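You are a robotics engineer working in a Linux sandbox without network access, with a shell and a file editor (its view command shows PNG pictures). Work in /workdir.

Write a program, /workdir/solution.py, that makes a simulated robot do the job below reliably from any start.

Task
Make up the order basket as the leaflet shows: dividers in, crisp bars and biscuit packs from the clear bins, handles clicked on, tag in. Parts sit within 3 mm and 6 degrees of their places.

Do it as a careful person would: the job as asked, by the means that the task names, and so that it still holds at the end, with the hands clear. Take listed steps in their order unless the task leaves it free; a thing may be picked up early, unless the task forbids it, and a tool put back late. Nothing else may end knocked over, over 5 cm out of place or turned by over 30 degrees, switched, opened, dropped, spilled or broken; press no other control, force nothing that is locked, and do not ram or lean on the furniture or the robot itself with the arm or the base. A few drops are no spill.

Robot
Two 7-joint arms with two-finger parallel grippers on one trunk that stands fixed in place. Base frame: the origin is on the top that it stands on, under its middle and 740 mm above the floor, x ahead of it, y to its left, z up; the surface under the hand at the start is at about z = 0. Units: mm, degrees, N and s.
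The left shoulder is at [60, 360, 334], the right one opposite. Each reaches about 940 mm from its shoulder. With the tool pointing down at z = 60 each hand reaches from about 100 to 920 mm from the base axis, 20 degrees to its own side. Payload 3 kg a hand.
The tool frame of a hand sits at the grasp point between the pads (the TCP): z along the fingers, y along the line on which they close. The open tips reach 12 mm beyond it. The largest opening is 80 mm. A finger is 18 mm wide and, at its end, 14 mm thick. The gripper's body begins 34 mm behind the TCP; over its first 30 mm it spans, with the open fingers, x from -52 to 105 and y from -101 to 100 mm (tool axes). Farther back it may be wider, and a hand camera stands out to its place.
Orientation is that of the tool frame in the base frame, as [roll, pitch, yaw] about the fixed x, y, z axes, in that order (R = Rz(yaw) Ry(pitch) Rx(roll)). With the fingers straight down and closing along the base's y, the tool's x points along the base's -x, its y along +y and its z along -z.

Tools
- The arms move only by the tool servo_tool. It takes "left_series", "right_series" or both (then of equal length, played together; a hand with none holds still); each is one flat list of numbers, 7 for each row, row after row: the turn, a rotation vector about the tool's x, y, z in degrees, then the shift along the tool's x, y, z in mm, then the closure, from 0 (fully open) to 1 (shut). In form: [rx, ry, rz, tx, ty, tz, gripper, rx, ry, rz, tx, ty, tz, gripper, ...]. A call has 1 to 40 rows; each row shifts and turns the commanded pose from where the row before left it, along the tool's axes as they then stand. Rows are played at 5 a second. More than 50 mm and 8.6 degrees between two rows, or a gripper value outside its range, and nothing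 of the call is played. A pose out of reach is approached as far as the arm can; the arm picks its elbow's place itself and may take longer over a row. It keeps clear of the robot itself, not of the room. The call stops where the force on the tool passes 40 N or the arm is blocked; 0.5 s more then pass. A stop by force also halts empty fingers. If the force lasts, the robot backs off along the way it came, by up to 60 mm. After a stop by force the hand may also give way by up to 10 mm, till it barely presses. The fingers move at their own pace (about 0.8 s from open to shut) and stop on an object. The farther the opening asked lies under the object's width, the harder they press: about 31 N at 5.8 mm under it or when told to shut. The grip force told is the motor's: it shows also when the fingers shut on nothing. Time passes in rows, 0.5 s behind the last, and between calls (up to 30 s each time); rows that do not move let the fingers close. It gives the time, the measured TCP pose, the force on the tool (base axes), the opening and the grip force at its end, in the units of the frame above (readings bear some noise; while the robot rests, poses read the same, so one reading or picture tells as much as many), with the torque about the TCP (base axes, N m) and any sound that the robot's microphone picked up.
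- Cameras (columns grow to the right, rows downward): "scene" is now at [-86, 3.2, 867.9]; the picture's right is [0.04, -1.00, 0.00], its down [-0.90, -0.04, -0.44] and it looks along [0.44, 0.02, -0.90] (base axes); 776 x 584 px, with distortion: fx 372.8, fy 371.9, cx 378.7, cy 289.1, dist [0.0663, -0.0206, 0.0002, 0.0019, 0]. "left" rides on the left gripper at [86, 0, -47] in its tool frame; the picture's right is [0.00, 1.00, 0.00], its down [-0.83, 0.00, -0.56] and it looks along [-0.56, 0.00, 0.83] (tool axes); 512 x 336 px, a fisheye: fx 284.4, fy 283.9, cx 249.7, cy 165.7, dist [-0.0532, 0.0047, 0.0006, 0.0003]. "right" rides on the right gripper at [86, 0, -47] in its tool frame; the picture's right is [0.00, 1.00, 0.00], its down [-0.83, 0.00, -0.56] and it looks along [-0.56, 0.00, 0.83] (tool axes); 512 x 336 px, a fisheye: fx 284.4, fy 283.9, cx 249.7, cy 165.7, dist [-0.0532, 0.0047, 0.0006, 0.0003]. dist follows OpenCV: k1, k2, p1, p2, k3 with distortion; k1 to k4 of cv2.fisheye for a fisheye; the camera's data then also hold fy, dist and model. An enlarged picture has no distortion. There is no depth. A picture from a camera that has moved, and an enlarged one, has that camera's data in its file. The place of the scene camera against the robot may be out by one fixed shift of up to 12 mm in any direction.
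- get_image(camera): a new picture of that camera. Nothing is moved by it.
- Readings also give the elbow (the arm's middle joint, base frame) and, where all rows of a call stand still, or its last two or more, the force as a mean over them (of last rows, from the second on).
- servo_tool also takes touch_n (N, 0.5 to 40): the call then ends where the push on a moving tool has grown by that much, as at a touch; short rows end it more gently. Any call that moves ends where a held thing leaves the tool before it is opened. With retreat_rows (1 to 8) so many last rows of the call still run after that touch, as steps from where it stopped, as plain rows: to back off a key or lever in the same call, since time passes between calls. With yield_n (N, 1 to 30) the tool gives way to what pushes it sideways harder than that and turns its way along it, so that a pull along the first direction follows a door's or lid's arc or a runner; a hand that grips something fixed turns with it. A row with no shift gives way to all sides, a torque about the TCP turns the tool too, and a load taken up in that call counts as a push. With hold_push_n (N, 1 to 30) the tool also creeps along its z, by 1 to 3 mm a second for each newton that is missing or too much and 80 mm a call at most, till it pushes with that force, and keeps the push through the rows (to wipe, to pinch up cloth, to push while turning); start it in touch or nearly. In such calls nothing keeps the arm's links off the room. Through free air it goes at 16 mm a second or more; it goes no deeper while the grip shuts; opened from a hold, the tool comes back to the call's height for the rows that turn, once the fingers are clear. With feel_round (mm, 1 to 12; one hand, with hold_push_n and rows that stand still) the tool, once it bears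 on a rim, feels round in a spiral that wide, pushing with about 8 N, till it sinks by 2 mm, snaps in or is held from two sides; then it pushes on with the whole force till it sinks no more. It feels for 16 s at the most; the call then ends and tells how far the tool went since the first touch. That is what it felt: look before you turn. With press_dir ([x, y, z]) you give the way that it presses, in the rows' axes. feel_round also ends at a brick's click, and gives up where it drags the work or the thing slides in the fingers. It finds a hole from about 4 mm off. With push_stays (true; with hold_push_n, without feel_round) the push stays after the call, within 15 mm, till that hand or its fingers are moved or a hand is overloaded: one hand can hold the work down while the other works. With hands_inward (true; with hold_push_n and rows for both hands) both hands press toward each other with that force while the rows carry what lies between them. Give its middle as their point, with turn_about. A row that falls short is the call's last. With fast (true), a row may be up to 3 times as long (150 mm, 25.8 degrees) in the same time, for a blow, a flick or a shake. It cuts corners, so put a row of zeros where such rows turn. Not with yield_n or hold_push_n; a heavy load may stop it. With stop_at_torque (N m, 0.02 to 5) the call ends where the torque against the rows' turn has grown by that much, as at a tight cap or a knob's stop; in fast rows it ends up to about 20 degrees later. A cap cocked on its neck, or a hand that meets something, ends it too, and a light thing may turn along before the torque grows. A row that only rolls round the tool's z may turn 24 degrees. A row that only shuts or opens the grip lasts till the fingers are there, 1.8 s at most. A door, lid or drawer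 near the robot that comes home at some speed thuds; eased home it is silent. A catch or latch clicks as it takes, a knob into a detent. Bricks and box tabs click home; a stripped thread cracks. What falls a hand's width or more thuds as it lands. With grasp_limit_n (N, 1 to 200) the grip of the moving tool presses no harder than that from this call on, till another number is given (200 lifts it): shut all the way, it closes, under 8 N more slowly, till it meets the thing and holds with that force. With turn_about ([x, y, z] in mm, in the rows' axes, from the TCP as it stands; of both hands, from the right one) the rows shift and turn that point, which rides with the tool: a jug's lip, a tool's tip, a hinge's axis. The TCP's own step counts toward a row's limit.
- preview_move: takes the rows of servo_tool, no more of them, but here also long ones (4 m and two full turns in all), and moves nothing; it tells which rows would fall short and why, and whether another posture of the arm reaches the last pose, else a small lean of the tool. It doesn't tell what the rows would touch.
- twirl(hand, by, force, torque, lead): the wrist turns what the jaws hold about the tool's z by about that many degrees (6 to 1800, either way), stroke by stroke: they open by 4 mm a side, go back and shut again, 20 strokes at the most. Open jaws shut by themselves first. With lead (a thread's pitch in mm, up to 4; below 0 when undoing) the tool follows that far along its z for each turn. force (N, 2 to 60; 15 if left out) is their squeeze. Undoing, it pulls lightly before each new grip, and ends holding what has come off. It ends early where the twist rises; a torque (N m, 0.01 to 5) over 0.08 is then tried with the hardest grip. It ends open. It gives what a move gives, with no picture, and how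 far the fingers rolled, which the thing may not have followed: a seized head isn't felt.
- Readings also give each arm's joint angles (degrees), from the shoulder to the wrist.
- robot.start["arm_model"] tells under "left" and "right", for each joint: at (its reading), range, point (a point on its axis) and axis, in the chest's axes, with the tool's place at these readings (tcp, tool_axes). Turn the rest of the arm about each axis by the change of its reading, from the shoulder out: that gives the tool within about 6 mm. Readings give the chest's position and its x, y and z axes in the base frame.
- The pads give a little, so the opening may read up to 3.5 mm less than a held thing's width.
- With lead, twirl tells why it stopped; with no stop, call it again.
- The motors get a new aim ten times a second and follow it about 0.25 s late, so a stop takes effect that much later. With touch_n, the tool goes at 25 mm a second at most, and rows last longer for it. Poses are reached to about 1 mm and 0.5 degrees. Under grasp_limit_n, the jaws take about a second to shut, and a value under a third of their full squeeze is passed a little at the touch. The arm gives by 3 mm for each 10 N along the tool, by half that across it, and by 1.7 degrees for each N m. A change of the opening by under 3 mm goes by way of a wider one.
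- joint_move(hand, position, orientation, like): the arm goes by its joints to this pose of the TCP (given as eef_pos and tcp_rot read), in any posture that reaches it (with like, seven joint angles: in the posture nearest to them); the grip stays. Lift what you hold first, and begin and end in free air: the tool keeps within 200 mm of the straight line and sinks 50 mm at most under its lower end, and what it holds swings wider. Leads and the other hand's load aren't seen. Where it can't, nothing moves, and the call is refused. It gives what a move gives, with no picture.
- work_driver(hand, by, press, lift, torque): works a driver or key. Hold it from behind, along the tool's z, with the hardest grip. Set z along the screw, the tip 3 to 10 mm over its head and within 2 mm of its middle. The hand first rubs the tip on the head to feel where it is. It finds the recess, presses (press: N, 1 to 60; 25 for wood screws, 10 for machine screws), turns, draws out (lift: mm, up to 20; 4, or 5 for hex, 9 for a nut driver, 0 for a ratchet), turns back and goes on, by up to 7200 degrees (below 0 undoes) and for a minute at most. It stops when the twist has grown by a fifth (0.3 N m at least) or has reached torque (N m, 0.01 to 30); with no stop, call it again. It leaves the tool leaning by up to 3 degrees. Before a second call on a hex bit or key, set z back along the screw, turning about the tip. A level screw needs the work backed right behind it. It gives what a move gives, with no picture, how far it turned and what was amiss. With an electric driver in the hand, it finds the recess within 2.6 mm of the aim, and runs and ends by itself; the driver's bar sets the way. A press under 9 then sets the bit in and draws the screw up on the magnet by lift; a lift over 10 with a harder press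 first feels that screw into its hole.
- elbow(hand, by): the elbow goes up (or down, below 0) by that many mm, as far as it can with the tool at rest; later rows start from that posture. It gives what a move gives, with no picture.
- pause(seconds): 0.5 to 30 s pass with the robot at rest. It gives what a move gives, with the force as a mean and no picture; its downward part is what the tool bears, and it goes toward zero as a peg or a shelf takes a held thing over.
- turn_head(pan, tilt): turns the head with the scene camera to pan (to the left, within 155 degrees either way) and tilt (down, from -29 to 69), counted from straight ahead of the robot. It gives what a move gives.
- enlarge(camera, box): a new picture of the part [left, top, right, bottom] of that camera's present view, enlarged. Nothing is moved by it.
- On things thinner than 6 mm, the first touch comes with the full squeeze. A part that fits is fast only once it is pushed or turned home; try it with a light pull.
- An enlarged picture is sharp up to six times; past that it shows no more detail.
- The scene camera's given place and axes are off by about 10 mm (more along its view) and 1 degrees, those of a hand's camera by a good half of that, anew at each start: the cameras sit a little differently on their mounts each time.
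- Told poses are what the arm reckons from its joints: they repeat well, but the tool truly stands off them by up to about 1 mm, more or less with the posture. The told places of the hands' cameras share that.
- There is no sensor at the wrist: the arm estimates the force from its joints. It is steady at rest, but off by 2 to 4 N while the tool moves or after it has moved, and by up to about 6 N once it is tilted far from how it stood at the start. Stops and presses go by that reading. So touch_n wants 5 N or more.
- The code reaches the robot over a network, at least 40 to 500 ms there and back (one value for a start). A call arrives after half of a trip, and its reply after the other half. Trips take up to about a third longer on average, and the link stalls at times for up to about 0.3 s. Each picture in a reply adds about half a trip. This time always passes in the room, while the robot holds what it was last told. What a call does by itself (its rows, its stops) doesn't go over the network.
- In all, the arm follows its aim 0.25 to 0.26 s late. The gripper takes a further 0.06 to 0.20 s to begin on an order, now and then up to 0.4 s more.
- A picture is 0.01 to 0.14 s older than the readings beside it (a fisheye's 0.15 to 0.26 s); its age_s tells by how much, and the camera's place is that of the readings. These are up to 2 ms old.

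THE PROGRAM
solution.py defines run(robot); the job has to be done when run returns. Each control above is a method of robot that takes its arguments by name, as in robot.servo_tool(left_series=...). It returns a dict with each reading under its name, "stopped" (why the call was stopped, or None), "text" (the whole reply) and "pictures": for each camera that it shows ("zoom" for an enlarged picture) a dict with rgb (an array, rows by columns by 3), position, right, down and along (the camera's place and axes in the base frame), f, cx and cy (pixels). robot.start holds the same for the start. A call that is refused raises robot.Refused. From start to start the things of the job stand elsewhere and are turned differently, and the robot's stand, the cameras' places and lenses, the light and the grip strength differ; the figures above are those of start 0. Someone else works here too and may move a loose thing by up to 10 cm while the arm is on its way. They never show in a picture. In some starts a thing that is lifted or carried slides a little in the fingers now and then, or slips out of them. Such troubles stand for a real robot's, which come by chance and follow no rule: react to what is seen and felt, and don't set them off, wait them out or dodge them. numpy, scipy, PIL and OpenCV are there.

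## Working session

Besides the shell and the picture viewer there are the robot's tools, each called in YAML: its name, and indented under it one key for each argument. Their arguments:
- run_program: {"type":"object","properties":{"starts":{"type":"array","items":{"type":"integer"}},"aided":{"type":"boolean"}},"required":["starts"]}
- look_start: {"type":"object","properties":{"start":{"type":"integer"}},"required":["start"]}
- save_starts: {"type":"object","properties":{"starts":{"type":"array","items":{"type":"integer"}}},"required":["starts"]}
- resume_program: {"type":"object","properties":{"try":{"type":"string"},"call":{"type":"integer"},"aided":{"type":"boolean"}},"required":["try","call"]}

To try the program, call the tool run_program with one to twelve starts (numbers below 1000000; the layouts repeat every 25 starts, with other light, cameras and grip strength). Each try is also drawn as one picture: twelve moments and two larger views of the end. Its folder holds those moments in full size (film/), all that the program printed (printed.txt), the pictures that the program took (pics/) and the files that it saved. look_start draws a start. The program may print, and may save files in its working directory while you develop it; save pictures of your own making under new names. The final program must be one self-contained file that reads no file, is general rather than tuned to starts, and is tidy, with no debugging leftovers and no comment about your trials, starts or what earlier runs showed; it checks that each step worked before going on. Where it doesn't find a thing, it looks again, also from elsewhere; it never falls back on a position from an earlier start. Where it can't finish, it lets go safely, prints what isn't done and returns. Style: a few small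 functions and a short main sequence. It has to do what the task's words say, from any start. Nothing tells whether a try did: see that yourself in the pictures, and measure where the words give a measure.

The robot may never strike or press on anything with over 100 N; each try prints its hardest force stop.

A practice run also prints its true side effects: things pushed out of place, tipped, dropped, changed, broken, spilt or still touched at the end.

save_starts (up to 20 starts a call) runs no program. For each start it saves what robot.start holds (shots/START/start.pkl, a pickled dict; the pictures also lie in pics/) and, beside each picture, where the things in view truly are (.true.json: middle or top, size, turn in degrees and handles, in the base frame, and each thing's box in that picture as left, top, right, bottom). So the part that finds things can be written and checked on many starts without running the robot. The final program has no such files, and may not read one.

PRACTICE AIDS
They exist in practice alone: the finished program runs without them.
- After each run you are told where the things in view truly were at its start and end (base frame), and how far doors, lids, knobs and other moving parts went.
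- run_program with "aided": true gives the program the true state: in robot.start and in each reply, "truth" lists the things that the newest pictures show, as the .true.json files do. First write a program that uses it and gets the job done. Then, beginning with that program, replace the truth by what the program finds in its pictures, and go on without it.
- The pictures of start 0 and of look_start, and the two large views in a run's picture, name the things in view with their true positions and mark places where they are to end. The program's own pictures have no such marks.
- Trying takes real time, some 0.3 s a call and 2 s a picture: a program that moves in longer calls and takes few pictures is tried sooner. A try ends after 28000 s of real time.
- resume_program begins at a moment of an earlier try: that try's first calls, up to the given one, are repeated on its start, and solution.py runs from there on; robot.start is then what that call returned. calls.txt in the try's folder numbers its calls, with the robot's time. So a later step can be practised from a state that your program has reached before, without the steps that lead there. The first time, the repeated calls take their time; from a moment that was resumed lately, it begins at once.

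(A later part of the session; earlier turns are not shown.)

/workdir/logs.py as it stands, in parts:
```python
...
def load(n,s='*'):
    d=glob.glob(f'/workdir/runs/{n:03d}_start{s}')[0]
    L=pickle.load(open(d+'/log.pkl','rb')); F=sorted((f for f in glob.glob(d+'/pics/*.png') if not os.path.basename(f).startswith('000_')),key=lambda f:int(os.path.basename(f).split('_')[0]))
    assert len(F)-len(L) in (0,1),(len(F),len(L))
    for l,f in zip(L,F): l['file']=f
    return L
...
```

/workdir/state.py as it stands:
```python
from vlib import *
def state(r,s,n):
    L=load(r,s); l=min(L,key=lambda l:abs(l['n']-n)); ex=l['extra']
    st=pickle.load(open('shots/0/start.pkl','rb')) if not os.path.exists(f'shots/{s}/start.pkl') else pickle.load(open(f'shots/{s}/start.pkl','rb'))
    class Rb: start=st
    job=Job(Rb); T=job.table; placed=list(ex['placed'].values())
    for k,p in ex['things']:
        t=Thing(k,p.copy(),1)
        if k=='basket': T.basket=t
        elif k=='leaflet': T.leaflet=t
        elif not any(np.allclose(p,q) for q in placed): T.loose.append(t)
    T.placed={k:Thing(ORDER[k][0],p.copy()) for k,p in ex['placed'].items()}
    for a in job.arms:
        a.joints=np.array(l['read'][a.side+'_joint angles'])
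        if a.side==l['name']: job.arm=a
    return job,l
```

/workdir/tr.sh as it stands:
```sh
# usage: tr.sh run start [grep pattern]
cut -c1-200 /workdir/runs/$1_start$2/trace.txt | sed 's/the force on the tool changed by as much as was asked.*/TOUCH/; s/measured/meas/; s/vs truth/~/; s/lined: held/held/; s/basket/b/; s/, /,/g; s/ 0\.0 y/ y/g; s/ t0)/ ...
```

```bash
cd /workdir && cat src/6_job.py
```

```text
# ------------------------------------------------------------------------------- what is known

SEARCH = ((0, 0), (0, 0), (2.2, 0), (-2.2, 0), (0, 2), (0, -2), (4.2, 0), (-4.2, 0))
LENGTHWISE = [frame(x) for x in (9, -9, 18, -18)]
COCKED = [frame(z=38 + abs(tilt), pitch=tilt) @ frame(z=-38) for tilt in (10, -10, 20, -20, 30, -30)]
PARTS = ("handle", "bar", "peach", "milk", "tag", "divider")


class Table:
    """The things that have been seen, and which of them are in their places."""

    def __init__(self):
        self.basket, self.leaflet = None, None
        self.loose, self.placed, self.bystanders = [], {}, []

    def things(self):
        return [thing for thing in (self.basket, self.leaflet, *self.loose, *self.placed.values()) if thing]

    def covers(self, without=None):
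        """What may hide a thing from a camera."""
        return FIXED + [b for thing in self.things() if thing is not without and thing.kind not in BINS
                        for b in thing.blocks()]

    def obstacles(self, without=None):
        """The things and the walls; the wall ahead is right behind the leaflet."""
        ahead = carry(self.leaflet.pose, np.array([[-210, 195, 0], [210, 195, 0]]))[:, 0].max() if self.leaflet else 700
        walls = [block(frame(ahead + 500), (500, 3000, 3000)), block(frame(0, 1520), (3000, 500, 3000))]
        return walls + [b for thing in self.things() + self.bystanders if thing is not without for b in thing.blocks()]

    def place(self, step, outward=0.4):
        """A part's place; an outer bar keeps a little farther from the rib beside its lane."""
        kind, place = ORDER[step]
        outer = kind == "bar" and abs(place[0, 3]) > 40
        return self.basket.pose @ frame(outward * np.sign(place[0, 3]) * outer) @ place

    def landing(self, step):
        return self.place(step, outward=2)

    def set_basket(self, pose):
        for thing in self.placed.values():
            thing.pose = pose @ inv(self.basket.pose) @ thing.pose
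        self.basket = Thing("basket", pose)

    def follow_basket(self, view, load=()):
        """Corrects the basket's pose by a view, and tells whether that showed it."""
        covers = FIXED + list(load) + [b for thing in self.placed.values() for b in thing.blocks()]
        seen = sight(view, self.basket, covers, STANDING)
        for found in find([view], "basket", FIXED) if seen.support < 0.7 else ():
            found.pose = nearer_way_round(found.pose, self.basket.pose)
            seen = max(seen, sight(view, found, covers, STANDING), key=lambda seen: seen.support)
        if seen.support >= 0.6 and seen.shown > 0.2:
            self.set_basket(upright(seen.pose @ frame(z=RIM), 0))
            return True

    def update(self, views, search=False):
        """Corrects the loose parts by the views; with search, or where one is gone, looks for more."""
        for thing in list(self.loose):
            now = weigh(views, thing, self.covers(thing))
            if now.votes > 0.04:
                thing.pose = upright(now.pose, 0) @ inv(upright(thing.pose, 0)) @ thing.pose
                thing.votes += now.votes
            elif now.votes < -0.06:
                self.loose.remove(thing)
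                search = True
        for kind in PARTS if search else ():
            found = find(views, kind, self.covers())
            self.loose += [thing for thing in found if gap(thing.pose, self.basket.pose) < 850]
        for kind in BINS if search else ():
            taken = [thing for thing in self.things() if thing.kind in ("basket", "leaflet", *BINS)]
            found = [] if self.candidates(kind) else find(views, kind, self.covers())
            self.loose += [thing for thing in found if all(gap(thing.pose, other.pose) > 150 for other in taken)][:1]
        for kind in BYSTANDERS:
            found = [] if any(thing.kind == kind for thing in self.bystanders) else find(views, kind, FIXED)
            self.bystanders += [thing for thing in found if gap(thing.pose, self.basket.pose) > 520][:1]

    def candidates(self, kind):
        """The surest loose parts of a kind, as many as are still needed."""
        needed = KINDS[kind].count - sum(thing.kind == kind for thing in self.placed.values())
        return sorted((thing for thing in self.loose if thing.kind == kind), key=lambda thing: -thing.votes)[:needed]

    def error(self, step):
        """How far a placed part is from its place, and how far it is turned from it."""
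        pose, place = self.placed[step].pose, self.place(step)
        return gap(pose, place), norm(turn_between(pose, place))

    def is_off(self, step, slack):
        shift, turn = self.error(step)
        return shift > 1.6 + slack or turn > 3.2 + 2 * slack

    def measure_upright(self, view, step):
        """Tells whether a view shows an upright part from the side, and notes it if that sits cocked in its slot."""
        thing, place = self.placed[step], self.place(step)
        for move in [frame(), *COCKED] if abs((inv(place) @ view.pose)[1, 3]) > 50 else ():
            seen = sight(view, Thing(thing.kind, place @ move), self.covers(thing), (3, 1, 3, 1, 3, 1))
            cocked = norm(turn_between(seen.pose, place)) > 8
            if seen.support > (0.7 if cocked else 0.55) and seen.shown > 0.3:
                thing.pose = seen.pose if cocked else place
                return True

    def measure(self, view, step, search=False):
        """Corrects a placed part's pose by a view, and tells whether that showed it well."""
        thing = self.placed[step]
        if KINDS[thing.kind].stands:
            return self.measure_upright(view, step)
        covers = self.covers(thing)
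        moves = [*LENGTHWISE, frame(0, 7), frame(0, -7), frame(yaw=15), frame(yaw=-15)]
        for other in find([view], thing.kind, covers) if search else ():
            moves += [inv(thing.pose) @ upright(other.pose, FLOOR)] * bool(gap(other.pose, self.place(step)) < 60)
        seen = sight_near(view, thing, covers, (8, 8, 0.5, 8, 0.3, 0.3), moves)
        if seen:
            thing.pose = nearer_way_round(seen.pose, self.place(step))
        return bool(seen)


# ------------------------------------------------------------------------------------ the job

class Job:
    def __init__(self, robot):
        self.arms = [Arm(robot, "right"), Arm(robot, "left")]
        self.workers, self.arm = list(self.arms), None
        self.table = Table()
        self.way, self.shunned, self.failed_arms = None, [], []
        self.done = set()

    def use(self, arm):
        """Parks the other arm, and gives what this one has to keep clear of."""
        other, self.arm = next(other for other in self.arms if other is not arm), arm
        blocks = self.table.obstacles() + ([] if self.table.leaflet else [floor_at(270)])
        other.park(blocks + arm.blocks())
        return blocks + other.blocks()

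    def costs_of(self, arms):
        return {arm: 0.7 * (arm is not self.arm) + self.failed_arms.count(arm) + (arm not in self.workers)
                for arm in arms}

    # -- looking round

    def get_ready(self):
        """Brings the hands up and away from the wall, finds the basket and measures the cameras on it."""
        for arm in self.arms:
            up = raised(arm.pose, max(350 - arm.pose[2, 3], 0))
            arm.go(up, frame(min(550 - up[0, 3], 0)) @ up)
        views = {arm: self.sweep(arm) for arm in self.arms[::-1]}
        found = find(sum(views.values(), []), "basket", FIXED, ROUGHLY) or find(self.comb(), "basket", FIXED, ROUGHLY)
        if not found:
            raise Trouble("the basket is not to be seen")
        self.table.basket = found[0]
        for arm in self.arms:
            views[arm] += self.measure_camera(arm)
            for view in views[arm]:
                view.correct(arm.camera_fix)
        if not self.workers:
            raise Trouble("no camera could be measured")
        self.take_stock([view for arm in self.workers for view in views[arm]])

    def sweep(self, arm):
        views, blocks = [], self.use(arm)
        for posture in LOOKOUTS if arm.side == "right" else LOOKOUTS[:-1]:
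            arm.travel(posture, blocks)
            views.append(arm.look())
        return views

    def comb(self, turn=0):
        """Closer views of the whole table."""
        views, middle = [], self.table.basket.pose[1, 3] if self.table.basket else -200
        for y, x in product(middle + np.arange(-520, 530, 260), (100, 350, 580)):
            arm = min(self.workers, key=lambda arm: abs(arm.linkage.points[0, 1] - y))
            views.append(self.view_of(arm, (x, y, 0), turn, 440))
        return [view for view in views if view]

    def view_of(self, arm, point, turn, distance):
        try:
            return arm.look_at(np.array(point), turn, distance, self.use(arm))
        except Trouble:
            return None

    def measure_camera(self, arm):
        """Calibrates an arm's camera on the basket; an arm that gets no good views of it does no work."""
        views, basket = [], self.table.basket.pose
        for turn, along in ((0, -100), (-90, 0), (0, 100), (90, 0), (45, 0), (-45, 0)):
            point = (basket @ frame(along, 0, RIM))[:3, 3]
            if norm(basket[:2, 3] - arm.linkage.points[0, :2]) < 700:
                views += filter(None, [self.view_of(arm, point, turn, 360)])
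            fix = calibrate(views, basket) if len(views) >= 4 else None
            if fix is not None:
                arm.camera_fix = fix
                return views
        self.workers.remove(arm)
        return []

    def take_stock(self, views):
        table = self.table
        for basket in find(views, "basket", FIXED)[:1]:
            table.set_basket(basket.pose)
        table.leaflet = next(iter(find(views, "leaflet", FIXED + table.basket.blocks())), table.leaflet)
        table.update(views, search=True)

    # -- fetching

    def hover(self, arm, way, without=None):
        """Brings an arm to the beginning of a way, and gives that pose."""
        self.way, blocks = way, self.use(arm)
        found = way.hover(arm, self.table.obstacles(without))
        if not found:
            raise Trouble("the arm finds no posture")
        arm.travel(found[0], blocks, found[2])
        return found[2]

    def plan(self, step, things, obstacles):
        return plan_carry(self.costs_of(self.workers), things, self.table.landing(step), obstacles, self.shunned)

    def choose(self, step, attempt):
        """Plans how to fetch a part for this step; where none is known or in reach, looks round again."""
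        table, kind = self.table, ORDER[step][0]
        in_the_way = [thing for thing in table.loose if thing.kind == kind and gap(thing.pose, table.place(step)) < 60]
        things = in_the_way or table.candidates(kind)
        plan = things and self.plan(step, things, table.obstacles)
        for thing in [] if KINDS[kind].stands else [plan.grasp[0]] if plan else things:
            if self.make_room(step, thing, plan.cost + thing.tries if plan else np.inf):
                plan = self.plan(step, things, table.obstacles)
                break
        if not plan:
            self.take_stock(self.comb((0, 60, -60)[attempt % 3]))
            raise Trouble("no %s was found within reach" % kind)
        return plan

    def make_room(self, step, thing, cost):
        """Draws a bar or pack to where it can be fetched for clearly less than this cost; tells whether it did."""
        blocks, awkward = self.table.obstacles(thing), cost > 11 or thing.tries
        for freer in freer_places(thing, blocks, -1.5 if awkward else 0.5)[:5 if awkward else 1]:
            easier = self.plan(step, [freer], lambda _: blocks)
            if easier and easier.cost + 2 < cost and self.way_to_draw(thing, freer.pose):
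                self.draw(thing, freer.pose)
                return True

    def confirm(self, thing, view):
        """Corrects what is known by a view; if that does not show this loose part, looks for it there."""
        votes = thing.votes
        self.table.update([view])
        if thing not in self.table.loose or thing.votes == votes:
            self.table.loose = [other for other in self.table.loose if other is not thing]
            self.table.update([view], search=True)
            raise Trouble("the %s is not where it was" % thing.kind)

    def look_at_part(self, arm, kind):
        """A view from where the hand is; it goes aside for an upright part, which shows little from above."""
        sides = [arm.aim @ frame(y=side) for side in (90, -90) if KINDS[kind].stands]
        for pose in sorted(sides, key=lambda pose: pose[0, 3]):
            if hand_clearance(np.linspace(arm.aim, pose, 4), arm.shape(), self.table.obstacles() + FIXED).min() > 10:
                arm.move(pose)
                break
        return arm.look()

    def reach_round(self, arm, way, width):
        """Lowers the open fingers round a part; where one of them is stopped, a little aside."""
        low, clear = way.low, way.clear
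        for aside in (frame(), frame(y=3.5), frame(y=-3.5)):
            arm.go(clear @ aside, speed=40)
            if arm.move(low @ aside, speed=25, touch_n=7):
                return
            if arm.pose[2, 3] < low[2, 3] + 10:
                arm.grip(width + 2)
                arm.move(low @ aside, speed=15, touch_n=7)
                return
            arm.go(clear @ aside, speed=40)
        raise Trouble("something is in the way of the fingers")

    def pick(self, plan):
        arm, (thing, hold, flip, skew, roll) = plan.arm, plan.grasp
        thing.tries += 1
        arm.grip(plan.way.opening)
        above, posture = self.hover(arm, plan.way, thing), arm.joints
        self.confirm(thing, self.look_at_part(arm, thing.kind))
        way = way_to_pick(*plan.grasp, self.table.obstacles(thing))
        if not way:
            raise Trouble("there is no room for the hand")
        arm.go(above, way.clear)
        self.reach_round(arm, way, hold.width)
        arm.grip(0, grasp_limit_n=200 if KINDS[thing.kind].stands else 12)
        slack = abs(roll) / 4
        if not max(hold.width - 4, 1.5) < arm.opening < hold.width + 2.5 + slack:
            arm.grip(way.opening)
            raise Trouble("the fingers missed the %s" % thing.kind)
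        self.table.loose.remove(thing)
        askew = np.clip((arm.opening - hold.width + 0.3) / (slack + 0.01), 0, 1)
        arm.held, arm.hold, arm.way_back, arm.failed_puts = thing, hold, (way, above, posture), 0
        deeper, arm.first_opening = way.low[2, 3] - arm.pose[2, 3], arm.opening
        arm.in_hand = inv(raised(frame(yaw=flip) @ hold.tool(roll=askew * roll), -deeper))
        arm.go(raised(arm.aim, 35), speed=60)
        arm.go(above)
        self.check_hold(arm)

    def check_hold(self, arm):
        """The pads give more when only their ends hold a plate: it has slid then, and is to be taken anew."""
        if KINDS[arm.held.kind].stands and arm.opening < arm.first_opening - 0.45:
            arm.failed_puts = 2
            raise Trouble("the %s has slid in the fingers" % arm.held.kind)

    def put_back(self, arm):
        """Sets the held part down where it was taken from."""
        way, above, posture = arm.way_back
        self.shunned.append(way.low)
        arm.travel(posture, self.use(arm), above)
        arm.go(way.clear, speed=80)
        arm.move(raised(way.low, -2), speed=12, touch_n=9)
        self.table.loose.append(arm.held)
        self.let_go(arm, way, above)

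    def let_go(self, arm, way, above):
        arm.held = None
        arm.grip(way.opening)
        arm.go(raised(arm.aim, way.clear[2, 3] - way.low[2, 3]), speed=60)
        arm.go(above)

    # -- putting in

    def line_up(self, arm, step, attitude):
        """The way to put the held part, by a fresh look at it and at the basket."""
        self.check_hold(arm)
        view, kind = arm.look(), arm.held.kind
        held, slides = Thing(kind, view.tool @ arm.in_hand), [*LENGTHWISE, frame(z=-6)]
        seen = kind in PACKS and sight_near(view, held, [], GRIPPED, slides) or sight(view, held, [], GRIPPED)
        if seen.support > 0.6 and not KINDS[kind].stands:
            arm.in_hand = inv(view.tool) @ seen.pose
        before = self.table.place(step)
        self.table.follow_basket(view, Thing(kind, arm.aim @ arm.in_hand).blocks())
        if gap(before, self.table.place(step)) > 15:
            raise Trouble("the basket has been moved")
        ways = [(way.cost - 2 * (other == attitude), way) for way, other in self.ways_in(arm, step)
                if way and norm(np.subtract(other, attitude)) < 13]
        if not ways:
            raise Trouble("there is no room for the hand")
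        return min(ways, key=lambda entry: entry[0])[1]

    def ways_in(self, arm, step):
        """The way to put the held part, for each attitude; the tag keeps its face to the front."""
        kind, landing, blocks = arm.held.kind, self.table.landing(step), self.table.obstacles()
        return [(way_to_put(kind, inv(arm.in_hand), arm.hold.width, landing, attitude, blocks), attitude)
                for attitude in attitudes(kind)[:1 if kind == "tag" else None]]

    def put(self, arm, step):
        kind, table = arm.held.kind, self.table
        arm.failed_puts += 1
        found = best_way({arm: 0}, self.ways_in(arm, step), table.obstacles(), self.shunned)
        if not found:
            raise Trouble("the hand finds no way to the place")
        _, way, attitude = found
        above = self.hover(arm, way)
        way = self.line_up(arm, step, attitude)
        arm.go(way.clear)
        for along, across in SEARCH if KINDS[kind].stands else SEARCH[:1]:
            way = self.line_up(arm, step, attitude) if KINDS[kind].stands else way
            if self.lower(arm, way.low, along, across):
                table.placed[step] = Thing(kind, table.place(step))
                return self.let_go(arm, way, above)
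            arm.go(raised(arm.pose, way.clear[2, 3] - arm.pose[2, 3]), way.clear, speed=40)
        raise Trouble("the %s does not go in" % kind)

    def lower(self, arm, low, along, across):
        """Lowers the held part to its place, a little aside of it; False if it stops on the way."""
        kind = arm.held.kind
        end = np.sign(arm.in_hand[0, 0]) * KINDS[kind].solids[0][1][0]

        def tool(out, height, tilt=0.0):
            """The tool's pose for the part's lower corner on the camera's side."""
            corner = frame(end + np.sign(end) * out, across, height, pitch=np.sign(end) * tilt)
            return low @ arm.in_hand @ corner @ frame(-end) @ inv(arm.in_hand)

        def height():
            return arm.pose[2, 3] - low[2, 3]

        if not KINDS[kind].stands:
            if not arm.move(low, speed=25, touch_n=7):
                arm.move(raised(arm.pose, 2))
            return height() < 12
        if kind == "divider":
            depth = RIM - FLOOR
            arm.go(tool(-6, depth + 3, 6), speed=50)
            if arm.move(tool(2.5, depth - 5.5, 6), tool(2.5, depth - 8), speed=12, touch_n=7):
                arm.move(tool(2, -6), speed=20, touch_n=8)
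            return height() < 15
        depth, clicks = SOCKET_TOP - RIM, arm.clicks
        if arm.move(tool(along, depth + 4), speed=25, touch_n=7):
            arm.move(tool(along, -4), speed=8, touch_n=7)
        if kind == "tag":
            if 2 < height() < depth - 2:
                arm.move(raised(arm.aim, -height() - 4), speed=8, touch_n=14)
            if height() > depth / 2:
                arm.play([np.zeros(6)] * 3, hold_push_n=12, feel_round=5)
            return height() < depth / 3
        for force in (16, 28) if height() < depth - 4 else ():
            arm.move(raised(arm.aim, -12), speed=10, touch_n=force)
            if arm.clicks > clicks:
                return True
        return arm.clicks > clicks or height() < depth / 2

    # -- checking

    def views_of(self, point, turns):
        arm = self.arm if self.arm in self.workers else self.workers[0]
        return filter(None, (self.view_of(arm, point, turn, 310) for turn in turns))

    def locate(self, step):
        """Measures a placed part, from where the hand is or from other sides. One that lies elsewhere is loose again."""
        table, kind, views = self.table, ORDER[step][0], []
        at_once = [self.look_at_part(self.arm, kind)] if self.arm in self.workers else []
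        other_sides = self.views_of(table.place(step)[:3, 3], (0, 90, -90, 45, -45))
        for view in filter(table.follow_basket, chain(at_once, other_sides)):
            views.append(view)
            if table.measure(view, step, search=len(views) > 1):
                return
        unseen, needed = table.placed.pop(step), len(table.candidates(kind))
        table.update(views, search=True)
        table.loose = [thing for thing in table.loose if thing.kind != kind or gap(thing.pose, unseen.pose) > 40]
        if len(table.candidates(kind)) <= needed:
            table.placed[step] = unseen
        raise Trouble("the %s is not in its place" % kind)

    def way_to_draw(self, thing, place):
        """The best way with the hand upright or leaning back; failing that, leaning to any side."""
        blocks, arms = self.table.obstacles(thing), self.costs_of(self.arms)
        for leans in (product((0, 10, 20, 30), (0,)), product((-10, 0, 10, 20), (0, 10, -10))):
            found = best_way(arms, ways_to_draw(thing, place, blocks, leans), blocks, self.shunned)
            if found:
                return found

    def draw(self, thing, place):
        """Draws a bar or pack to a place, with the shut fingertips on its top; gives the pose it began at.

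        A bar that is met too high rides on a rib: rubbed lengthwise, it sinks into its lane.
        """
        found = self.way_to_draw(thing, place)
        if not found:
            raise Trouble("the hand finds no way to the %s" % thing.kind)
        arm, way, tool = found
        arm.grip(0, grasp_limit_n=200)
        above = self.hover(arm, way, thing)
        if thing in self.table.loose and arm in self.workers:
            self.confirm(thing, arm.look())
        low = thing.pose @ tool
        arm.go(raised(low, 36))
        arm.move(raised(low, -6), speed=15, touch_n=6)
        pressed = raised(arm.pose, -1.5)
        if thing.kind == "bar" and 6 < arm.pose[2, 3] - low[2, 3] < 18:
            stroke = [frame(*place[:2, 0] * along, -deeper) @ pressed for along, deeper in ((8, 1), (-8, 2))]
        else:
            lag = (place - thing.pose)[:2, 3] * 0.8 / max(gap(place, thing.pose), 2)
            stroke = [frame(*lag, pressed[2, 3] - (place @ tool)[2, 3]) @ place @ tool]
        arm.move(pressed, *stroke, speed=10, touch_n=18)
        thing.pose = place
        arm.move(raised(arm.pose, 25), speed=50)
        arm.move(above)
        return way.low

    def settle(self, step):
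        """Checks a part. A bar or pack that lies askew is drawn to its place; a cocked part counts as loose."""
        before, drawn_at = np.inf, None
        for attempt in range(5):
            self.locate(step)
            if not self.table.is_off(step, 0.6 + attempt / 6):
                return
            if KINDS[ORDER[step][0]].stands:
                self.table.loose.append(self.table.placed.pop(step))
                raise Trouble("the %s sits cocked" % ORDER[step][0])
            error = np.dot(self.table.error(step), (1, 0.5))
            if error > 0.6 * before:
                self.shunned.append(drawn_at)
            before, drawn_at = error, self.draw(self.table.placed[step], self.table.place(step))
        raise Trouble("the %s stays askew" % ORDER[step][0])

    def inspect(self, steps):
        """Measures bars or packs that lie together from two sides, and gives those that are off."""
        table, offsets = self.table, {step: [] for step in steps}
        middle = np.mean([table.place(step)[:3, 3] for step in steps], axis=0)
        for view in self.views_of(middle + [0, 0, 30], (90, -90, 0, 45, -45)):
            for step in steps if table.follow_basket(view) else ():
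                if table.measure(view, step):
                    offset = inv(table.place(step)) @ table.placed[step].pose
                    offsets[step].append([*offset[:2, 3], 0, heading(offset)])
            if all(len(seen) > 2 or len(seen) == 2 and norm(np.subtract(*seen)[:2]) < 2 for seen in offsets.values()):
                break
        for step in filter(offsets.get, steps):
            table.placed[step].pose = table.place(step) @ frame(*np.median(offsets[step], axis=0))
        return offsets

    # -- steps and troubles

    def recover(self, trouble, step):
        """Brings the working hand up; it keeps what it still holds."""
        print("Step %d: %s" % (step + 1, trouble))
        arm = self.arm
        self.failed_arms.append(arm)
        self.shunned += [self.way.low] if self.way else []
        self.way = None
        if arm.held and arm.opening < max(arm.hold.width - 6, 1.5):
            if norm((arm.pose - self.table.place(step))[:2, 3]) < 70:
                self.table.placed[step] = Thing(arm.held.kind, self.table.place(step))
            else:
                self.table.loose.append(arm.held)
            arm.held = None
        arm.move(raised(arm.pose, max(TRAVEL_HEIGHT + 80 * bool(arm.held) + 25 - arm.pose[2, 3], 1)), speed=100)

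    def complete(self, step):
        """Does a step, with fresh tries after troubles; tells whether its part is in the basket."""
        self.failed_arms, unsettled = [], 0
        for attempt in range(12):
            try:
                if self.arm.held and self.arm.failed_puts >= 2:
                    self.put_back(self.arm)
                if step not in self.table.placed:
                    if not self.arm.held:
                        self.pick(self.choose(step, attempt))
                    self.put(self.arm, step)
                self.settle(step)
                self.done.add(step)
                break
            except Trouble as trouble:
                self.recover(trouble, step)
                unsettled += step in self.table.placed
                if unsettled >= 3:
                    break
        return step in self.table.placed

    def refine(self, steps):
        """Draws those of these bars or packs that a closer inspection finds off their places."""
        for attempt in range(4):
            seen = [step for step, offsets in self.inspect(steps).items() if offsets]
            off = [step for step in seen if self.table.is_off(step, attempt / 5)]
            self.done = (self.done | {*seen}) - {step for step in off if self.table.is_off(step, 1.4)}
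            if not off or attempt == 3:
                return
            for step in off:
                try:
                    self.draw(self.table.placed[step], self.table.place(step))
                except Trouble as trouble:
                    self.recover(trouble, step)

    def make_up(self):
        for kind, steps in groupby(range(len(ORDER)), key=lambda step: ORDER[step][0]):
            steps = list(steps)
            if not all(self.complete(step) for step in steps):
                return
            if not KINDS[kind].stands:
                self.refine(steps)

    def leave(self):
        """Sets down what is still held and takes the hands away."""
        if self.arm.held:
            self.put_back(self.arm)
        self.arm.park(self.use(self.arm))


def run(robot):
    job = Job(robot)
    try:
        job.get_ready()
        job.make_up()
        job.leave()
    except Trouble as trouble:
        print("Stopped:", trouble)
    left = [kind for step, (kind, _) in enumerate(ORDER) if step not in job.done]
    print("Not done: " + ", ".join(left) if left else "The basket is made up.")
```

```bash
cd /workdir && cat t71.py | head -60; ls runs | tail -14; ls shots | head -40; cat ed.py
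```

```text
from state import *
job,l=state(36,821,281); T=job.table
L=load(36,821); l2=[x for x in L if x['n']==281][0]
job.workers=[job.arms[0]]; job.arms[0].joints=PARKED.copy()
T.bystanders=[Thing('posts',frame(259,101,0,90)),Thing('board',frame(474,191,0,90))]
v=mkview(l2); T.follow_basket(v); print(T.measure(v,7))
arm,way,tool=job.way_to_draw(T.placed[7],T.place(7)); print(arm.side,(inv(T.basket.pose)@way.low)[:3,3])
q,c,P=way.hover(arm,T.obstacles(T.placed[7])); bl=T.obstacles()+job.arms[0].blocks()
for a,b in((PARKED,q),(q,PARKED)):
    st=[a]+arm.linkage.route(a,b,hand_balls(0),bl); line=np.vstack([np.linspace(x,y,8) for x,y in zip(st,st[1:])])
    print(len(st)); print(arm.linkage.chain(line)[2][:,:3,3].round().tolist())
# where is the sign leaflet?
for n in (7,11):
    v=mkview([x for x in L if x['n']==n][0])
    LO=LOOKS['leaflet']; LOOKS['leaflet']=LO[:1]; edges.cache_clear(); pattern.cache_clear()
    for p in suspects(v,'leaflet'):
        s=align(v,'leaflet',p,(30,30,2,8,1,3),[],(25,15,8,4,2)); print(n,s.pose[:3,3].round(),round(heading(s.pose)),'%.2f %.2f'%(s.shown,s.support))
034_start721
035_start738
036_start800
036_start801
036_start803
036_start809
036_start811
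036_start813
036_start814
036_start816
036_start819
036_start820
036_start821
036_start823
0
1
10
11
12
13
14
15
16
17
18
19
2
20
21
22
23
24
25
26
27
28
29
3
30
31
32
33
34
35
36
37
38
39
4
5
6
7
8
9
def sub(f,a,b):
    s=open(f).read(); assert a in s,(f,a); open(f,'w').write(s.replace(a,b,1))
def cut(f,a,b,new):
    s=open(f).read(); i=s.index(a); j=s.index(b,i) if b else len(s); open(f,'w').write(s[:i]+new+s[j:])
H,T,S,A,M,P,J=['/workdir/src/'+x+'.py' for x in('0_head','1_things','2_see','3_arm','4_move','5_plan','6_job')]
```

```bash
cd /workdir && sh tr.sh 036 809 'Step|divider|put|lower' | cut -c1-200 | head -60
```

```text
[53 t=89] PICK divider [491.1,-58.6] left cost 0.3 [0.0,62.0] 0 4 (180,0,0)
[69 t=146]   lowered False (0,0) [-6.6,-1.1,63.2] [0.5,1.1,0.6]
[73 t=153]   lowered False (0,0) [-7.3,0.1,63.5] [1.1,1.1,0.5]
[77 t=159]   lowered False (2.2,0) [-10.5,1.3,63.2] [1.9,0.8,0.8]
[81 t=165]   lowered False (-2.2,0) [-8.6,0.2,62.9] [2.6,2.0,3.4]
[85 t=172]   lowered False (0,2) [-9.6,2.4,63.0] [0.4,0.2,3.3]
[89 t=178]   lowered False (0,-2) [-9.3,-0.8,63.0] [2.2,2.3,1.1]
[93 t=185]   lowered False (4.2,0) [-8.5,0.5,63.1] [1.7,0.3,1.9]
[97 t=191]   lowered False (-4.2,0) [-8.4,0.8,63.0] [3.0,1.6,2.3]
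Step 1: the divider does not go in
[105 t=207]   lowered False (0,0) [7.6,-1.1,62.8] [0.7,0.5,1.3]
[109 t=213]   lowered False (0,0) [9.3,-0.7,63.0] [1.6,0.5,1.0]
[113 t=220]   lowered False (2.2,0) [9.3,-1.6,62.8] [1.4,1.2,1.0]
[117 t=227]   lowered False (-2.2,0) [9.8,-0.9,62.3] [2.6,1.2,2.3]
[121 t=233]   lowered False (0,2) [8.0,-1.9,62.8] [1.0,0.7,1.6]
[125 t=240]   lowered False (0,-2) [8.9,0.7,62.5] [1.0,1.4,2.4]
[129 t=246]   lowered False (4.2,0) [9.6,-0.8,62.4] [1.5,1.7,3.3]
[133 t=253]   lowered False (-4.2,0) [8.4,-0.1,62.2] [-0.6,0.8,1.1]
Step 1: the divider does not go in
[141 t=269] PICK divider [492.5,-59.8] right cost 2.2 [0.0,62.0] 15 4 (0,0,0)
[163 t=312]   lowered True (0,0) [-1.8,0.5,-0.1] [0.6,1.5,0.6]
[168 t=318]   meas divider True 1.00/0.82/0.59 [0.0,-0.0,0.0] yaw -0.0 ~ (1.0 -0.7 y0.1) b 1.00/0.85/0.80 (1.3 0.9 y0.1)
[168 t=318] PICK divider [492.9,-330.2] right cost 2.4 [0.0,62.0] 15 4 (0,0,0)
[187 t=351]   lowered True (0,0) [-1.3,-0.4,-0.1] [1.7,0.5,3.2]
[192 t=357]   meas divider True 1.00/0.80/0.59 [0.0,0.0,0.0] yaw 0.0 ~ (1.3 -0.3 y0.0) b 1.00/0.80/0.78 (-0.2 0.5 y0.0)
[510 t=1089]   lowered False (0,0) [-0.2,-0.0,8.2] [1.3,2.2,-1.4]
[514 t=1094]   lowered False (0,0) [0.6,-0.1,11.1] [1.2,2.0,1.1]
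[519 t=1101]   lowered True (2.2,0) [-1.9,0.3,0.2] [2.1,2.1,-0.9]
[546 t=1147]   lowered True (0,0) [-0.0,0.5,0.1] [0.0,1.5,-1.3]
[569 t=1178]   lowered True (0,0) [0.5,-0.1,0.5] [2.0,0.7,-0.5]
Step score OK 2.5 mm 1 deg | d:0.6/1.0 b:1.7/0.9/1.5/1.1 m:1.5/2.5 p:0.6/1.4 h:0.7/0.1 t:0.5
errors {'divider': [[0.1,0.6,0.0,-0.1],[-0.7,0.7,0.0,-0.1]],'bar': [[-1.4,-1.0,0.0,0.9],[0.1,-0.9,0.0,0.9],[0.5,-1.5,0.0,-0.1],[-0.9,0.7,0.0,0.9]],'milk': [[-0.2,-1.5,0.0,-0
```

```bash
cd /workdir && sh tr.sh 036 809 '.' | cut -c1-220 | head -48; cat devsrc/trace.py | head -80
```

```text
[40 t=69] camera right 4 [5.4,-1.7,-2.5]
[53 t=89] camera left 4 [1.1,-2.7,-1.8]
[53 t=89] stock ['right','left'] pos(260,401)0.41 boa(477,489)0.60 bas(344,-196)0.00 lea(559,-232)0.37 han(507,135)1.58 han(465,-581)1.31 bar(308,74)2.40 bar(315,132)2.00 bar(99,-151)1.74 bar(326,242
[53 t=89] PICK divider [491.1,-58.6] left cost 0.3 [0.0,62.0] 0 4 (180,0,0)
[57 t=126]   seen (0.8 -1.5 y0.6)
[63 t=136]   picked 3.5 3.1
[65 t=139]   held 0.66/0.87/0.77 (0.0 -1.2 16.0 y0.2 t3) slid [-0.0,0.0,0.4] pitch -0.0 b 0.99/0.80/0.76 (1.1 2.4 y1.5) fall 0 tilt 0 cam 0/0
[67 t=141]   held 0.66/0.86/0.74 (-0.5 -0.6 17.0 y-0.5 t3) slid [-0.0,0.0,0.4] pitch -0.0 b 0.71/0.74/0.63 (1.4 1.8 y1.4) fall 0 tilt 0 cam 0/0
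[69 t=146]   lowered False (0,0) [-6.6,-1.1,63.2] [0.5,1.1,0.6]
[71 t=148]   held 0.68/0.89/0.85 (-4.9 -1.2 15.0 y-0.6 t7) slid [-0.0,0.0,0.4] pitch -0.0 b 0.71/0.73/0.65 (2.4 0.9 y0.7) fall 0 tilt 0 cam 0/0
[73 t=153]   lowered False (0,0) [-7.3,0.1,63.5] [1.1,1.1,0.5]
[75 t=155]   held 0.69/0.89/0.85 (-3.9 -1.1 17.0 y-0.3 t6) slid [-0.0,0.0,0.4] pitch -0.0 b 0.71/0.77/0.65 (1.6 1.0 y0.7) fall 0 tilt 0 cam 0/0
[77 t=159]   lowered False (2.2,0) [-10.5,1.3,63.2] [1.9,0.8,0.8]
[79 t=161]   held 0.67/0.90/0.86 (-4.8 -0.5 17.0 y-0.3 t6) slid [-0.0,0.0,0.4] pitch -0.0 b 0.72/0.74/0.63 (1.3 1.3 y0.8) fall 0 tilt 0 cam 0/0
[81 t=165]   lowered False (-2.2,0) [-8.6,0.2,62.9] [2.6,2.0,3.4]
[83 t=167]   held 0.68/0.86/0.85 (-4.5 -1.1 17.0 y-0.2 t6) slid [-0.0,0.0,0.4] pitch -0.0 b 0.71/0.77/0.65 (1.3 0.7 y0.9) fall 0 tilt 0 cam 0/0
[85 t=172]   lowered False (0,2) [-9.6,2.4,63.0] [0.4,0.2,3.3]
[87 t=174]   held 0.69/0.89/0.84 (-5.2 -2.1 17.0 y-0.1 t7) slid [-0.0,0.0,0.4] pitch -0.0 b 0.72/0.76/0.64 (1.7 2.0 y0.7) fall 0 tilt 0 cam 0/0
[89 t=178]   lowered False (0,-2) [-9.3,-0.8,63.0] [2.2,2.3,1.1]
[91 t=180]   held 0.68/0.89/0.85 (-4.9 -0.7 16.0 y-0.3 t7) slid [-0.0,0.0,0.4] pitch -0.0 b 0.71/0.73/0.65 (1.9 1.4 y0.7) fall 0 tilt 0 cam 0/0
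[93 t=185]   lowered False (4.2,0) [-8.5,0.5,63.1] [1.7,0.3,1.9]
[95 t=187]   held 0.69/0.87/0.82 (-5.3 -1.9 17.0 y-0.3 t6) slid [-0.0,0.0,0.4] pitch -0.0 b 0.72/0.75/0.61 (0.6 0.4 y0.6) fall 0 tilt 0 cam 0/0
[97 t=191]   lowered False (-4.2,0) [-8.4,0.8,63.0] [3.0,1.6,2.3]
Step 1: the divider does not go in
[101 t=200]   held 0.69/0.94/0.91 (-5.7 0.5 15.0 y-0.4 t8) slid [-0.0,0.0,0.4] pitch -0.0 b 0.99/0.87/0.76 (-1.0 0.4 y0.6) fall 0 tilt 0 cam 180/0
[103 t=202]   held 0.68/0.98/0.96 (-6.0 0.9 16.0 y-0.4 t7) slid [-0.0,0.0,0.4] pitch -0.0 b 0.77/0.87/0.72 (0.2 1.0 y0.6) fall 0 tilt 0 cam 180/0
[105 t=207]   lowered False (0,0) [7.6,-1.1,62.8] [0.7,0.5,1.3]
[107 t=209]   held 0.68/0.98/0.97 (-5.5 1.2 17.0 y-0.4 t7) slid [-0.0,0.0,0.4] pitch -0.0 b 0.78/0.85/0.69 (0.3 0.8 y0.6) fall 0 tilt 0 cam 180/0
[109 t=213]   lowered False (0,0) [9.3,-0.7,63.0] [1.6,0.5,1.0]
[111 t=215]   held 0.68/0.96/0.93 (-5.3 1.2 16.0 y-0.4 t8) slid [-0.0,0.0,0.4] pitch -0.0 b 0.78/0.85/0.67 (1.1 0.9 y0.5) fall 0 tilt 0 cam 180/0
[113 t=220]   lowered False (2.2,0) [9.3,-1.6,62.8] [1.4,1.2,1.0]
[115 t=222]   held 0.68/0.98/0.96 (-5.4 1.0 17.0 y-0.5 t8) slid [-0.0,0.0,0.4] pitch -0.0 b 0.78/0.82/0.64 (0.7 0.9 y0.6) fall 0 tilt 0 cam 180/0
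[117 t=227]   lowered False (-2.2,0) [9.8,-0.9,62.3] [2.6,1.2,2.3]
[119 t=229]   held 0.68/0.97/0.93 (-6.4 1.5 16.0 y-0.4 t8) slid [-0.0,0.0,0.4] pitch -0.0 b 0.78/0.84/0.70 (0.6 0.2 y0.6) fall 0 tilt 0 cam 180/0
[121 t=233]   lowered False (0,2) [8.0,-1.9,62.8] [1.0,0.7,1.6]
[123 t=235]   held 0.68/0.97/0.95 (-5.7 0.5 17.0 y-0.4 t8) slid [-0.0,0.0,0.4] pitch -0.0 b 0.78/0.86/0.69 (0.3 0.3 y0.6) fall 0 tilt 0 cam 180/0
[125 t=240]   lowered False (0,-2) [8.9,0.7,62.5] [1.0,1.4,2.4]
[127 t=242]   held 0.68/0.97/0.95 (-5.8 1.1 17.0 y-0.4 t8) slid [-0.0,0.0,0.4] pitch -0.0 b 0.78/0.86/0.70 (0.3 0.1 y0.6) fall 0 tilt 0 cam 180/0
[129 t=246]   lowered False (4.2,0) [9.6,-0.8,62.4] [1.5,1.7,3.3]
[131 t=248]   held 0.68/0.96/0.93 (-5.7 1.2 17.0 y-0.4 t8) slid [-0.0,0.0,0.4] pitch -0.0 b 0.78/0.87/0.74 (0.3 0.4 y0.6) fall 0 tilt 0 cam 180/0
[133 t=253]   lowered False (-4.2,0) [8.4,-0.1,62.2] [-0.6,0.8,1.1]
Step 1: the divider does not go in
[135 t=257] PUT BACK
[141 t=269] PICK divider [492.5,-59.8] right cost 2.2 [0.0,62.0] 15 4 (0,0,0)
[149 t=285]   seen (-0.1 -0.6 y0.1)
[155 t=295]   picked 3.5 3.5
[158 t=300]   held 0.53/0.77/0.68 (-0.3 -0.7 -0.0 y-0.4) slid [0.0,-0.0,-0.2] pitch 0.0 b 0.99/0.84/0.79 (1.9 -0.1 y-0.3) fall -0 tilt 0 cam 180/0
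[160 t=302]   held 0.54/0.71/0.67 (-0.4 0.4 y-0.3) slid [0.0,-0.0,-0.2] pitch 0.0 b 0.56/0.73/0.67 (-0.1 1.0 y-0.2) fall -0 tilt 0 cam 180/0


# development tracing
def _truth(kind):
    return [(true_thing(t),t) for t in (SPY.truth or []) if true_thing(t) and true_thing(t).kind==kind]
def _err(kind,pose):
    h=max(m[2]+k[2] for m,k in KINDS[kind].solids)/2 if kind!='leaflet' else 0
    c=carry(pose,np.array([[0,0,h]]))[0]; T=_truth(kind)
    if not T: return 'no truth'
    th,t=min(T,key=lambda a:norm(np.subtract(a[1]['centre'],c)))
    tc=np.array(t['centre']) if kind!='leaflet' else th.pose[:3,3]
    e=pose[:3,:3].T@(c-tc)
    return '(%.1f %.1f %.1f y%.1f t%d)'%(*e,(heading(pose)-heading(th.pose)+90)%180-90,t['tilt'])
def _wrap(cls,name,before=None,after=None):
    f=getattr(cls,name)
    def g(self,*a,**k):
        if before: before(self,*a,**k)
        r=f(self,*a,**k)
        if after: after(self,r,*a,**k)
        return r
    setattr(cls,name,g)
JOB=[None]
def _look(arm):
    import sys
    fr=sys._getframe(2); names=[]
    while fr and len(names)<3:
        if fr.f_code.co_name not in('g','<dictcomp>'): names.append(fr.f_code.co_name)
        fr=fr.f_back
    t=JOB[0].table; SPY.tag='<'.join(names)
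    SPY.extra=dict(things=[(x.kind,x.pose.copy()) for x in t.things()],placed={k:v.pose.copy() for k,v in t.placed.items()},held=(arm.held.kind,arm.in_hand.copy()) if arm.held else None,aim=arm.aim.copy(),fix=arm.camera_fix.copy())
_wrap(Arm,'look',_look)
_wrap(Job,'__init__',after=lambda s,r,robot:JOB.__setitem__(0,s))
def _stock(s,r,views):
    say('stock',[a.side for a in s.workers],' '.join('%s(%.0f,%.0f)%.2f'%(t.kind[:3]+'B'*(t.kind in BINS),*t.pose[:2,3],t.votes) for t in s.table.bystanders+s.table.things()))
_wrap(Job,'take_stock',after=_stock)
_wrap(Job,'measure_camera',after=lambda s,r,arm:say('camera',arm.side,len(r),arm.camera_fix[:3,3]))
_wrap(Job,'pick',lambda s,p:say('PICK',p.grasp[0].kind,p.grasp[0].pose[:2,3],p.arm.side,'cost',float(p.cost),p.grasp[1].grip[[0,2],3],p.grasp[1].pitch,p.grasp[1].width,p.grasp[2:]),lambda s,r,p:say('  picked',p.arm.first_opening,p.arm.opening))
_sight=sight; LAST={}
def sight(view,thing,*a,**k):
    r=_sight(view,thing,*a,**k); LAST[thing.kind]='%.2f/%.2f/%.2f'%(r.shown,r.support,r.firmness); return r
_sn=sight_near
def sight_near(view,thing,*a,**k):
    r=_sn(view,thing,*a,**k)
    if r: LAST[thing.kind]='%.2f/%.2f/%.2f'%(r.shown,r.support,r.firmness)
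    return r
def _lined(s,r,arm,step,turn):
    d=frame(yaw=0)@arm.hold.tool()@arm.in_hand
    say('  lined: held',LAST.get(arm.held.kind),_err(arm.held.kind,arm.aim@arm.in_hand),'slid',d[:3,3],'pitch %.1f'%np.degrees(np.arcsin(-d[2,0])),'basket',LAST.get('basket'),_err('basket',s.table.basket.pose),'fall %.0f tilt %.0f cam %s'%(carry(r.low@arm.in_hand,np.array([[41,0,0],[-41,0,0]]))[:,2].min()-s.table.place(step)[2,3],np.degrees(np.arccos(min(1,(r.low@arm.in_hand)[2,2]))),'%d/%d'%(turn[0],np.sign(-arm.hold.grip[0,3]))))
_wrap(Job,'line_up',after=_lined)
_wrap(Job,'lower',after=lambda s,r,arm,low,a,b:KINDS[arm.held.kind].stands and say('  lowered',r,(a,b),arm.pose[:3,3]-low[:3,3],arm.force))
def _meas(s,r,view,step,search=False):
    s=JOB[0]; t=s.table.placed[step]; e=inv(s.table.place(step))@t.pose
    say('  measured',t.kind,r,LAST.get(t.kind),e[:3,3],'yaw %.1f'%heading(e),'vs truth',_err(t.kind,t.pose),'basket',LAST.get('basket'),_err('basket',s.table.basket.pose))
_wrap(Table,'measure',after=_meas)
def _drawn(s,low,*a):
    e=inv(s.table.basket.pose)@low; say('  drawn',s.arm.side[0],e[:2,3].round(),'yaw %.0f lean %.0f'%(heading(e),np.degrees(np.arccos(min(1,-e[2,2])))),'dz %.1f'%(s.arm.touch[2,3]-low[2,3]))
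_wrap(Job,'draw',after=_drawn)
def _moved(s,r,*a,**k):
    if k.get('touch_n')==6: s.touch=s.pose
_wrap(Arm,'move',after=_moved)

def _rel(step):
    T=JOB[0].table; kind=ORDER[step][0]; B=_truth('basket'); P=_truth(kind)
    if not B or not P: return ''
    b=B[0][0].pose
    if norm(turn_between(b,T.basket.pose))>90: b=b@frame(yaw=180)
    pl=b@ORDER[step][1]; th=min(P,key=lambda a:gap(a[0].pose,pl))[0]; e=inv(pl)@th.pose
    return 'true(%.1f %.1f y%.0f)'%(*e[:2,3],(heading(e)+90)%180-90)
def _insp(s,r,steps):
    for k,v in r.items(): say('  inspected',k,np.array(v)[:,[0,1,3]] if v else None,_rel(k))
_wrap(Job,'inspect',after=_insp)
_wrap(Job,'put_back',lambda s,arm:say('PUT BACK'))
_wrap(Job,'hover',after=lambda s,r,arm,way,*a:gap(r,way.tops[0])>5 and say('  low hover',r[2,3],'slant',float(norm((r-way.low)[:2,3])),arm.joints.round()))

_wrap(Job,'make_room',lambda s,step,t,c:LAST.__setitem__('room',t.pose[:2,3].copy()),lambda s,r,step,t,c:r and say('ROOM',t.kind,LAST['room'],'cost',float(c),'to',t.pose[:2,3]))
def _bins(s,r,thing,view):
    say('  seen',_err(thing.kind,thing.pose))
_wrap(Job,'confirm',after=_bins)

def _score():
```

```bash
cd /workdir && cat > t72.py <<'E'
import json,glob,collections,numpy as np
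D=collections.defaultdict(list)
for s in range(40):
    T={}
    for f in glob.glob('shots/%d/pics/*.true.json'%s):
        j=json.load(open(f)); j=j if isinstance(j,list) else j.get('things',j)
        for t in j: T[t['name'],tuple(np.round(t.get('centre',t.get('middle',[0,0,0]))))]=t
    b=[t for (n,_),t in T.items() if 'basket' in n and 'handle' not in n]
    if not b: continue
    by=b[0]['centre'][1]
    for (n,c),t in T.items(): D[n].append([c[0],c[1]-by,c[1],c[2]]+list(t['size']))
for n,v in D.items():
    v=np.array(v); print('%-28s %3d x %4.0f..%4.0f dy %5.0f..%5.0f y %5.0f..%5.0f z %4.0f size %s'%(n,len(v),v[:,0].min(),v[:,0].max(),v[:,1].min(),v[:,1].max(),v[:,2].min(),v[:,2].max(),v[:,3].mean(),v[0,4:].round()))
E
python3 t72.py; grep -h "picked" runs/03[1-6]_*/trace.txt | awk '$(NF-1)<12 {printf "%.1f\n", $(NF-1)-$NF}' | sort -n | uniq -c
```

```text
small order basket            40 x  172.. 354 dy     0..    0 y  -545..  114 z   39 size [372. 177.  78.]
basket divider                80 x  420.. 523 dy  -174..  170 y  -686..  259 z   46 size [142.   4.  76.]
pick-up tag                   40 x  427.. 510 dy   -39..   35 y  -552..  124 z   34 size [66.  4. 52.]
crisp bar                    160 x   37.. 618 dy   -13..  563 y  -262..  642 z   17 size [ 30. 125.  28.]
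milk biscuit pack             79 x   -2.. 632 dy  -505..   -8 y  -899..   44 z   17 size [47. 73. 30.]
peach biscuit pack            73 x    5.. 633 dy  -514..  -35 y -1010.. -144 z   16 size [47. 73. 30.]
clip-on handle                80 x  412.. 578 dy  -398..  391 y  -889..  477 z   53 size [ 10. 172.  90.]
low crisp bar bin              5 x  241.. 335 dy   336..  386 y   -38..  447 z   18 size [255. 160.  36.]
leaflet                       31 x  624.. 674 dy   -76..   13 y  -461..  105 z  133 size [420. 193. 265.]
left handle holder            26 x  412.. 529 dy   310..  391 y  -186..  461 z   10 size [200.  44.  20.]
right handle holder            7 x  451.. 505 dy  -388.. -333 y  -727.. -475 z   10 size [200.  44.  20.]
divider holder                 9 x  465.. 510 dy    -5..   16 y  -399..  115 z   10 size [420.  44.  20.]
grooved post                   2 x  210.. 210 dy   604..  674 y   665..  735 z  100 size [ 20.  20. 184.]
low biscuit pack bin           6 x  260.. 390 dy  -371.. -315 y  -860.. -517 z   18 size [190. 185.  36.]
name board                     2 x  475.. 475 dy   663..  691 y   185..  185 z   44 size [256.   4.  72.]
      1 -0.2
     51 0.0
      1 0.1
      3 0.2
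      1 0.3
      2 0.4
```

```bash
cd /workdir && for f in runs/03[3-6]_*/trace.txt; do grep -A1 "picked" $f | awk -v f=$f '/picked/{d=$(NF-1)-$NF; w=$(NF-1); next} w<12 && d>0.05 {print f, w, d, $0; d=0}' | cut -c1-150; done; sh tr.sh 036 823 'Step|PUT|ROOM|low hover' | cut -c1-200 | head -20; sh tr.sh 036 811 'errors' | cut -c1-700
```

```text
runs/036_start803/trace.txt 9.6 0.2 [431 t=1043]   lined: held 0.41/0.97/0.91 (0.2 -0.7 -0.0 y0.2 t0) slid [0.0, 0.0, 0.2] pitch -0.0 basket 0.96/0.79
runs/036_start809/trace.txt 3.5 0.4 [65 t=139]   lined: held 0.66/0.87/0.77 (0.0 -1.2 16.0 y0.2 t3) slid [-0.0, 0.0, 0.4] pitch -0.0 basket 0.99/0.80/
runs/036_start809/trace.txt 3.5 0.4 [565 t=1171]   lined: held 0.55/0.97/0.94 (-1.2 -0.2 0.0 y0.4 t0) slid [0.0, 0.0, 0.6] pitch -0.0 basket 0.55/0.81
runs/036_start811/trace.txt 3.9 0.2 [91 t=216]   lined: held 0.53/0.86/0.80 (-1.2 -0.6 -0.0 y-0.2 t0) slid [-0.0, 0.0, -0.3] pitch 0.0 basket 1.00/0.8
runs/036_start820/trace.txt 9.1 0.1 [525 t=1333]   lined: held 0.68/0.97/0.94 (-0.4 0.9 -0.0 y0.5 t0) slid [0.0, -0.0, 0.6] pitch -0.0 basket 0.90/0.7
runs/036_start821/trace.txt 3.8 0.2 [480 t=1058]   lined: held 0.71/0.96/0.87 (0.5 0.5 0.0 y-0.3 t0) slid [0.0, -0.0, 0.3] pitch -0.0 basket 0.49/0.82
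runs/036_start823/trace.txt 3.4 0.3 [426 t=1034]   lined: held 0.68/0.90/0.83 (0.9 0.6 -1.0 y-0.4 t0) slid [0.0, 0.0, -0.4] pitch -0.0 basket 0.45/0.8
[195 t=484]   low hover 172.7 slant 27.6 [14.0,-12.0,45.0,156.0,-138.0,-26.0,-72.0]
Step 6: the arm was stopped: out of reach
[209 t=546] ROOM bar [114.3,-135.2] cost 11.1 to [113.0,-117.2]
[215 t=588]   low hover 172.7 slant 29.1 [29.0,-18.0,30.0,163.0,-136.0,-26.0,-73.0]
Step 6: the arm was stopped: out of reach
[229 t=647] ROOM bar [114.5,-117.1] cost 12.5 to [100.5,-118.1]
[235 t=690]   low hover 198.0 slant 28.7 [68.0,-20.0,-9.0,162.0,-154.0,-21.0,-61.0]
Step 7: the arm was stopped: stopped in row 1 (right hand): the held thing left the tool; the commanded pose is now the meas one
Step score OK 1.8 mm 1 deg | d:1.3/0.5 b:1.8/0.2/1.2/0.8 m:0.8/0.8 p:1.6/0.5 h:0.6/0.2 t:0.8
errors {'divider': [[0.3,0.1,0.0,-0.4],[1.2,0.8,0.0,0.6]],'bar': [[-1.3,-0.3,0.0,-0.4],[-1.3,1.0,0.0,1.6],[-0.9,-0.9,0.0,0.6],[-1.7,1.5,0.0,-1.4]],'milk': [[-0.3,-0.6,0.0,0.
```

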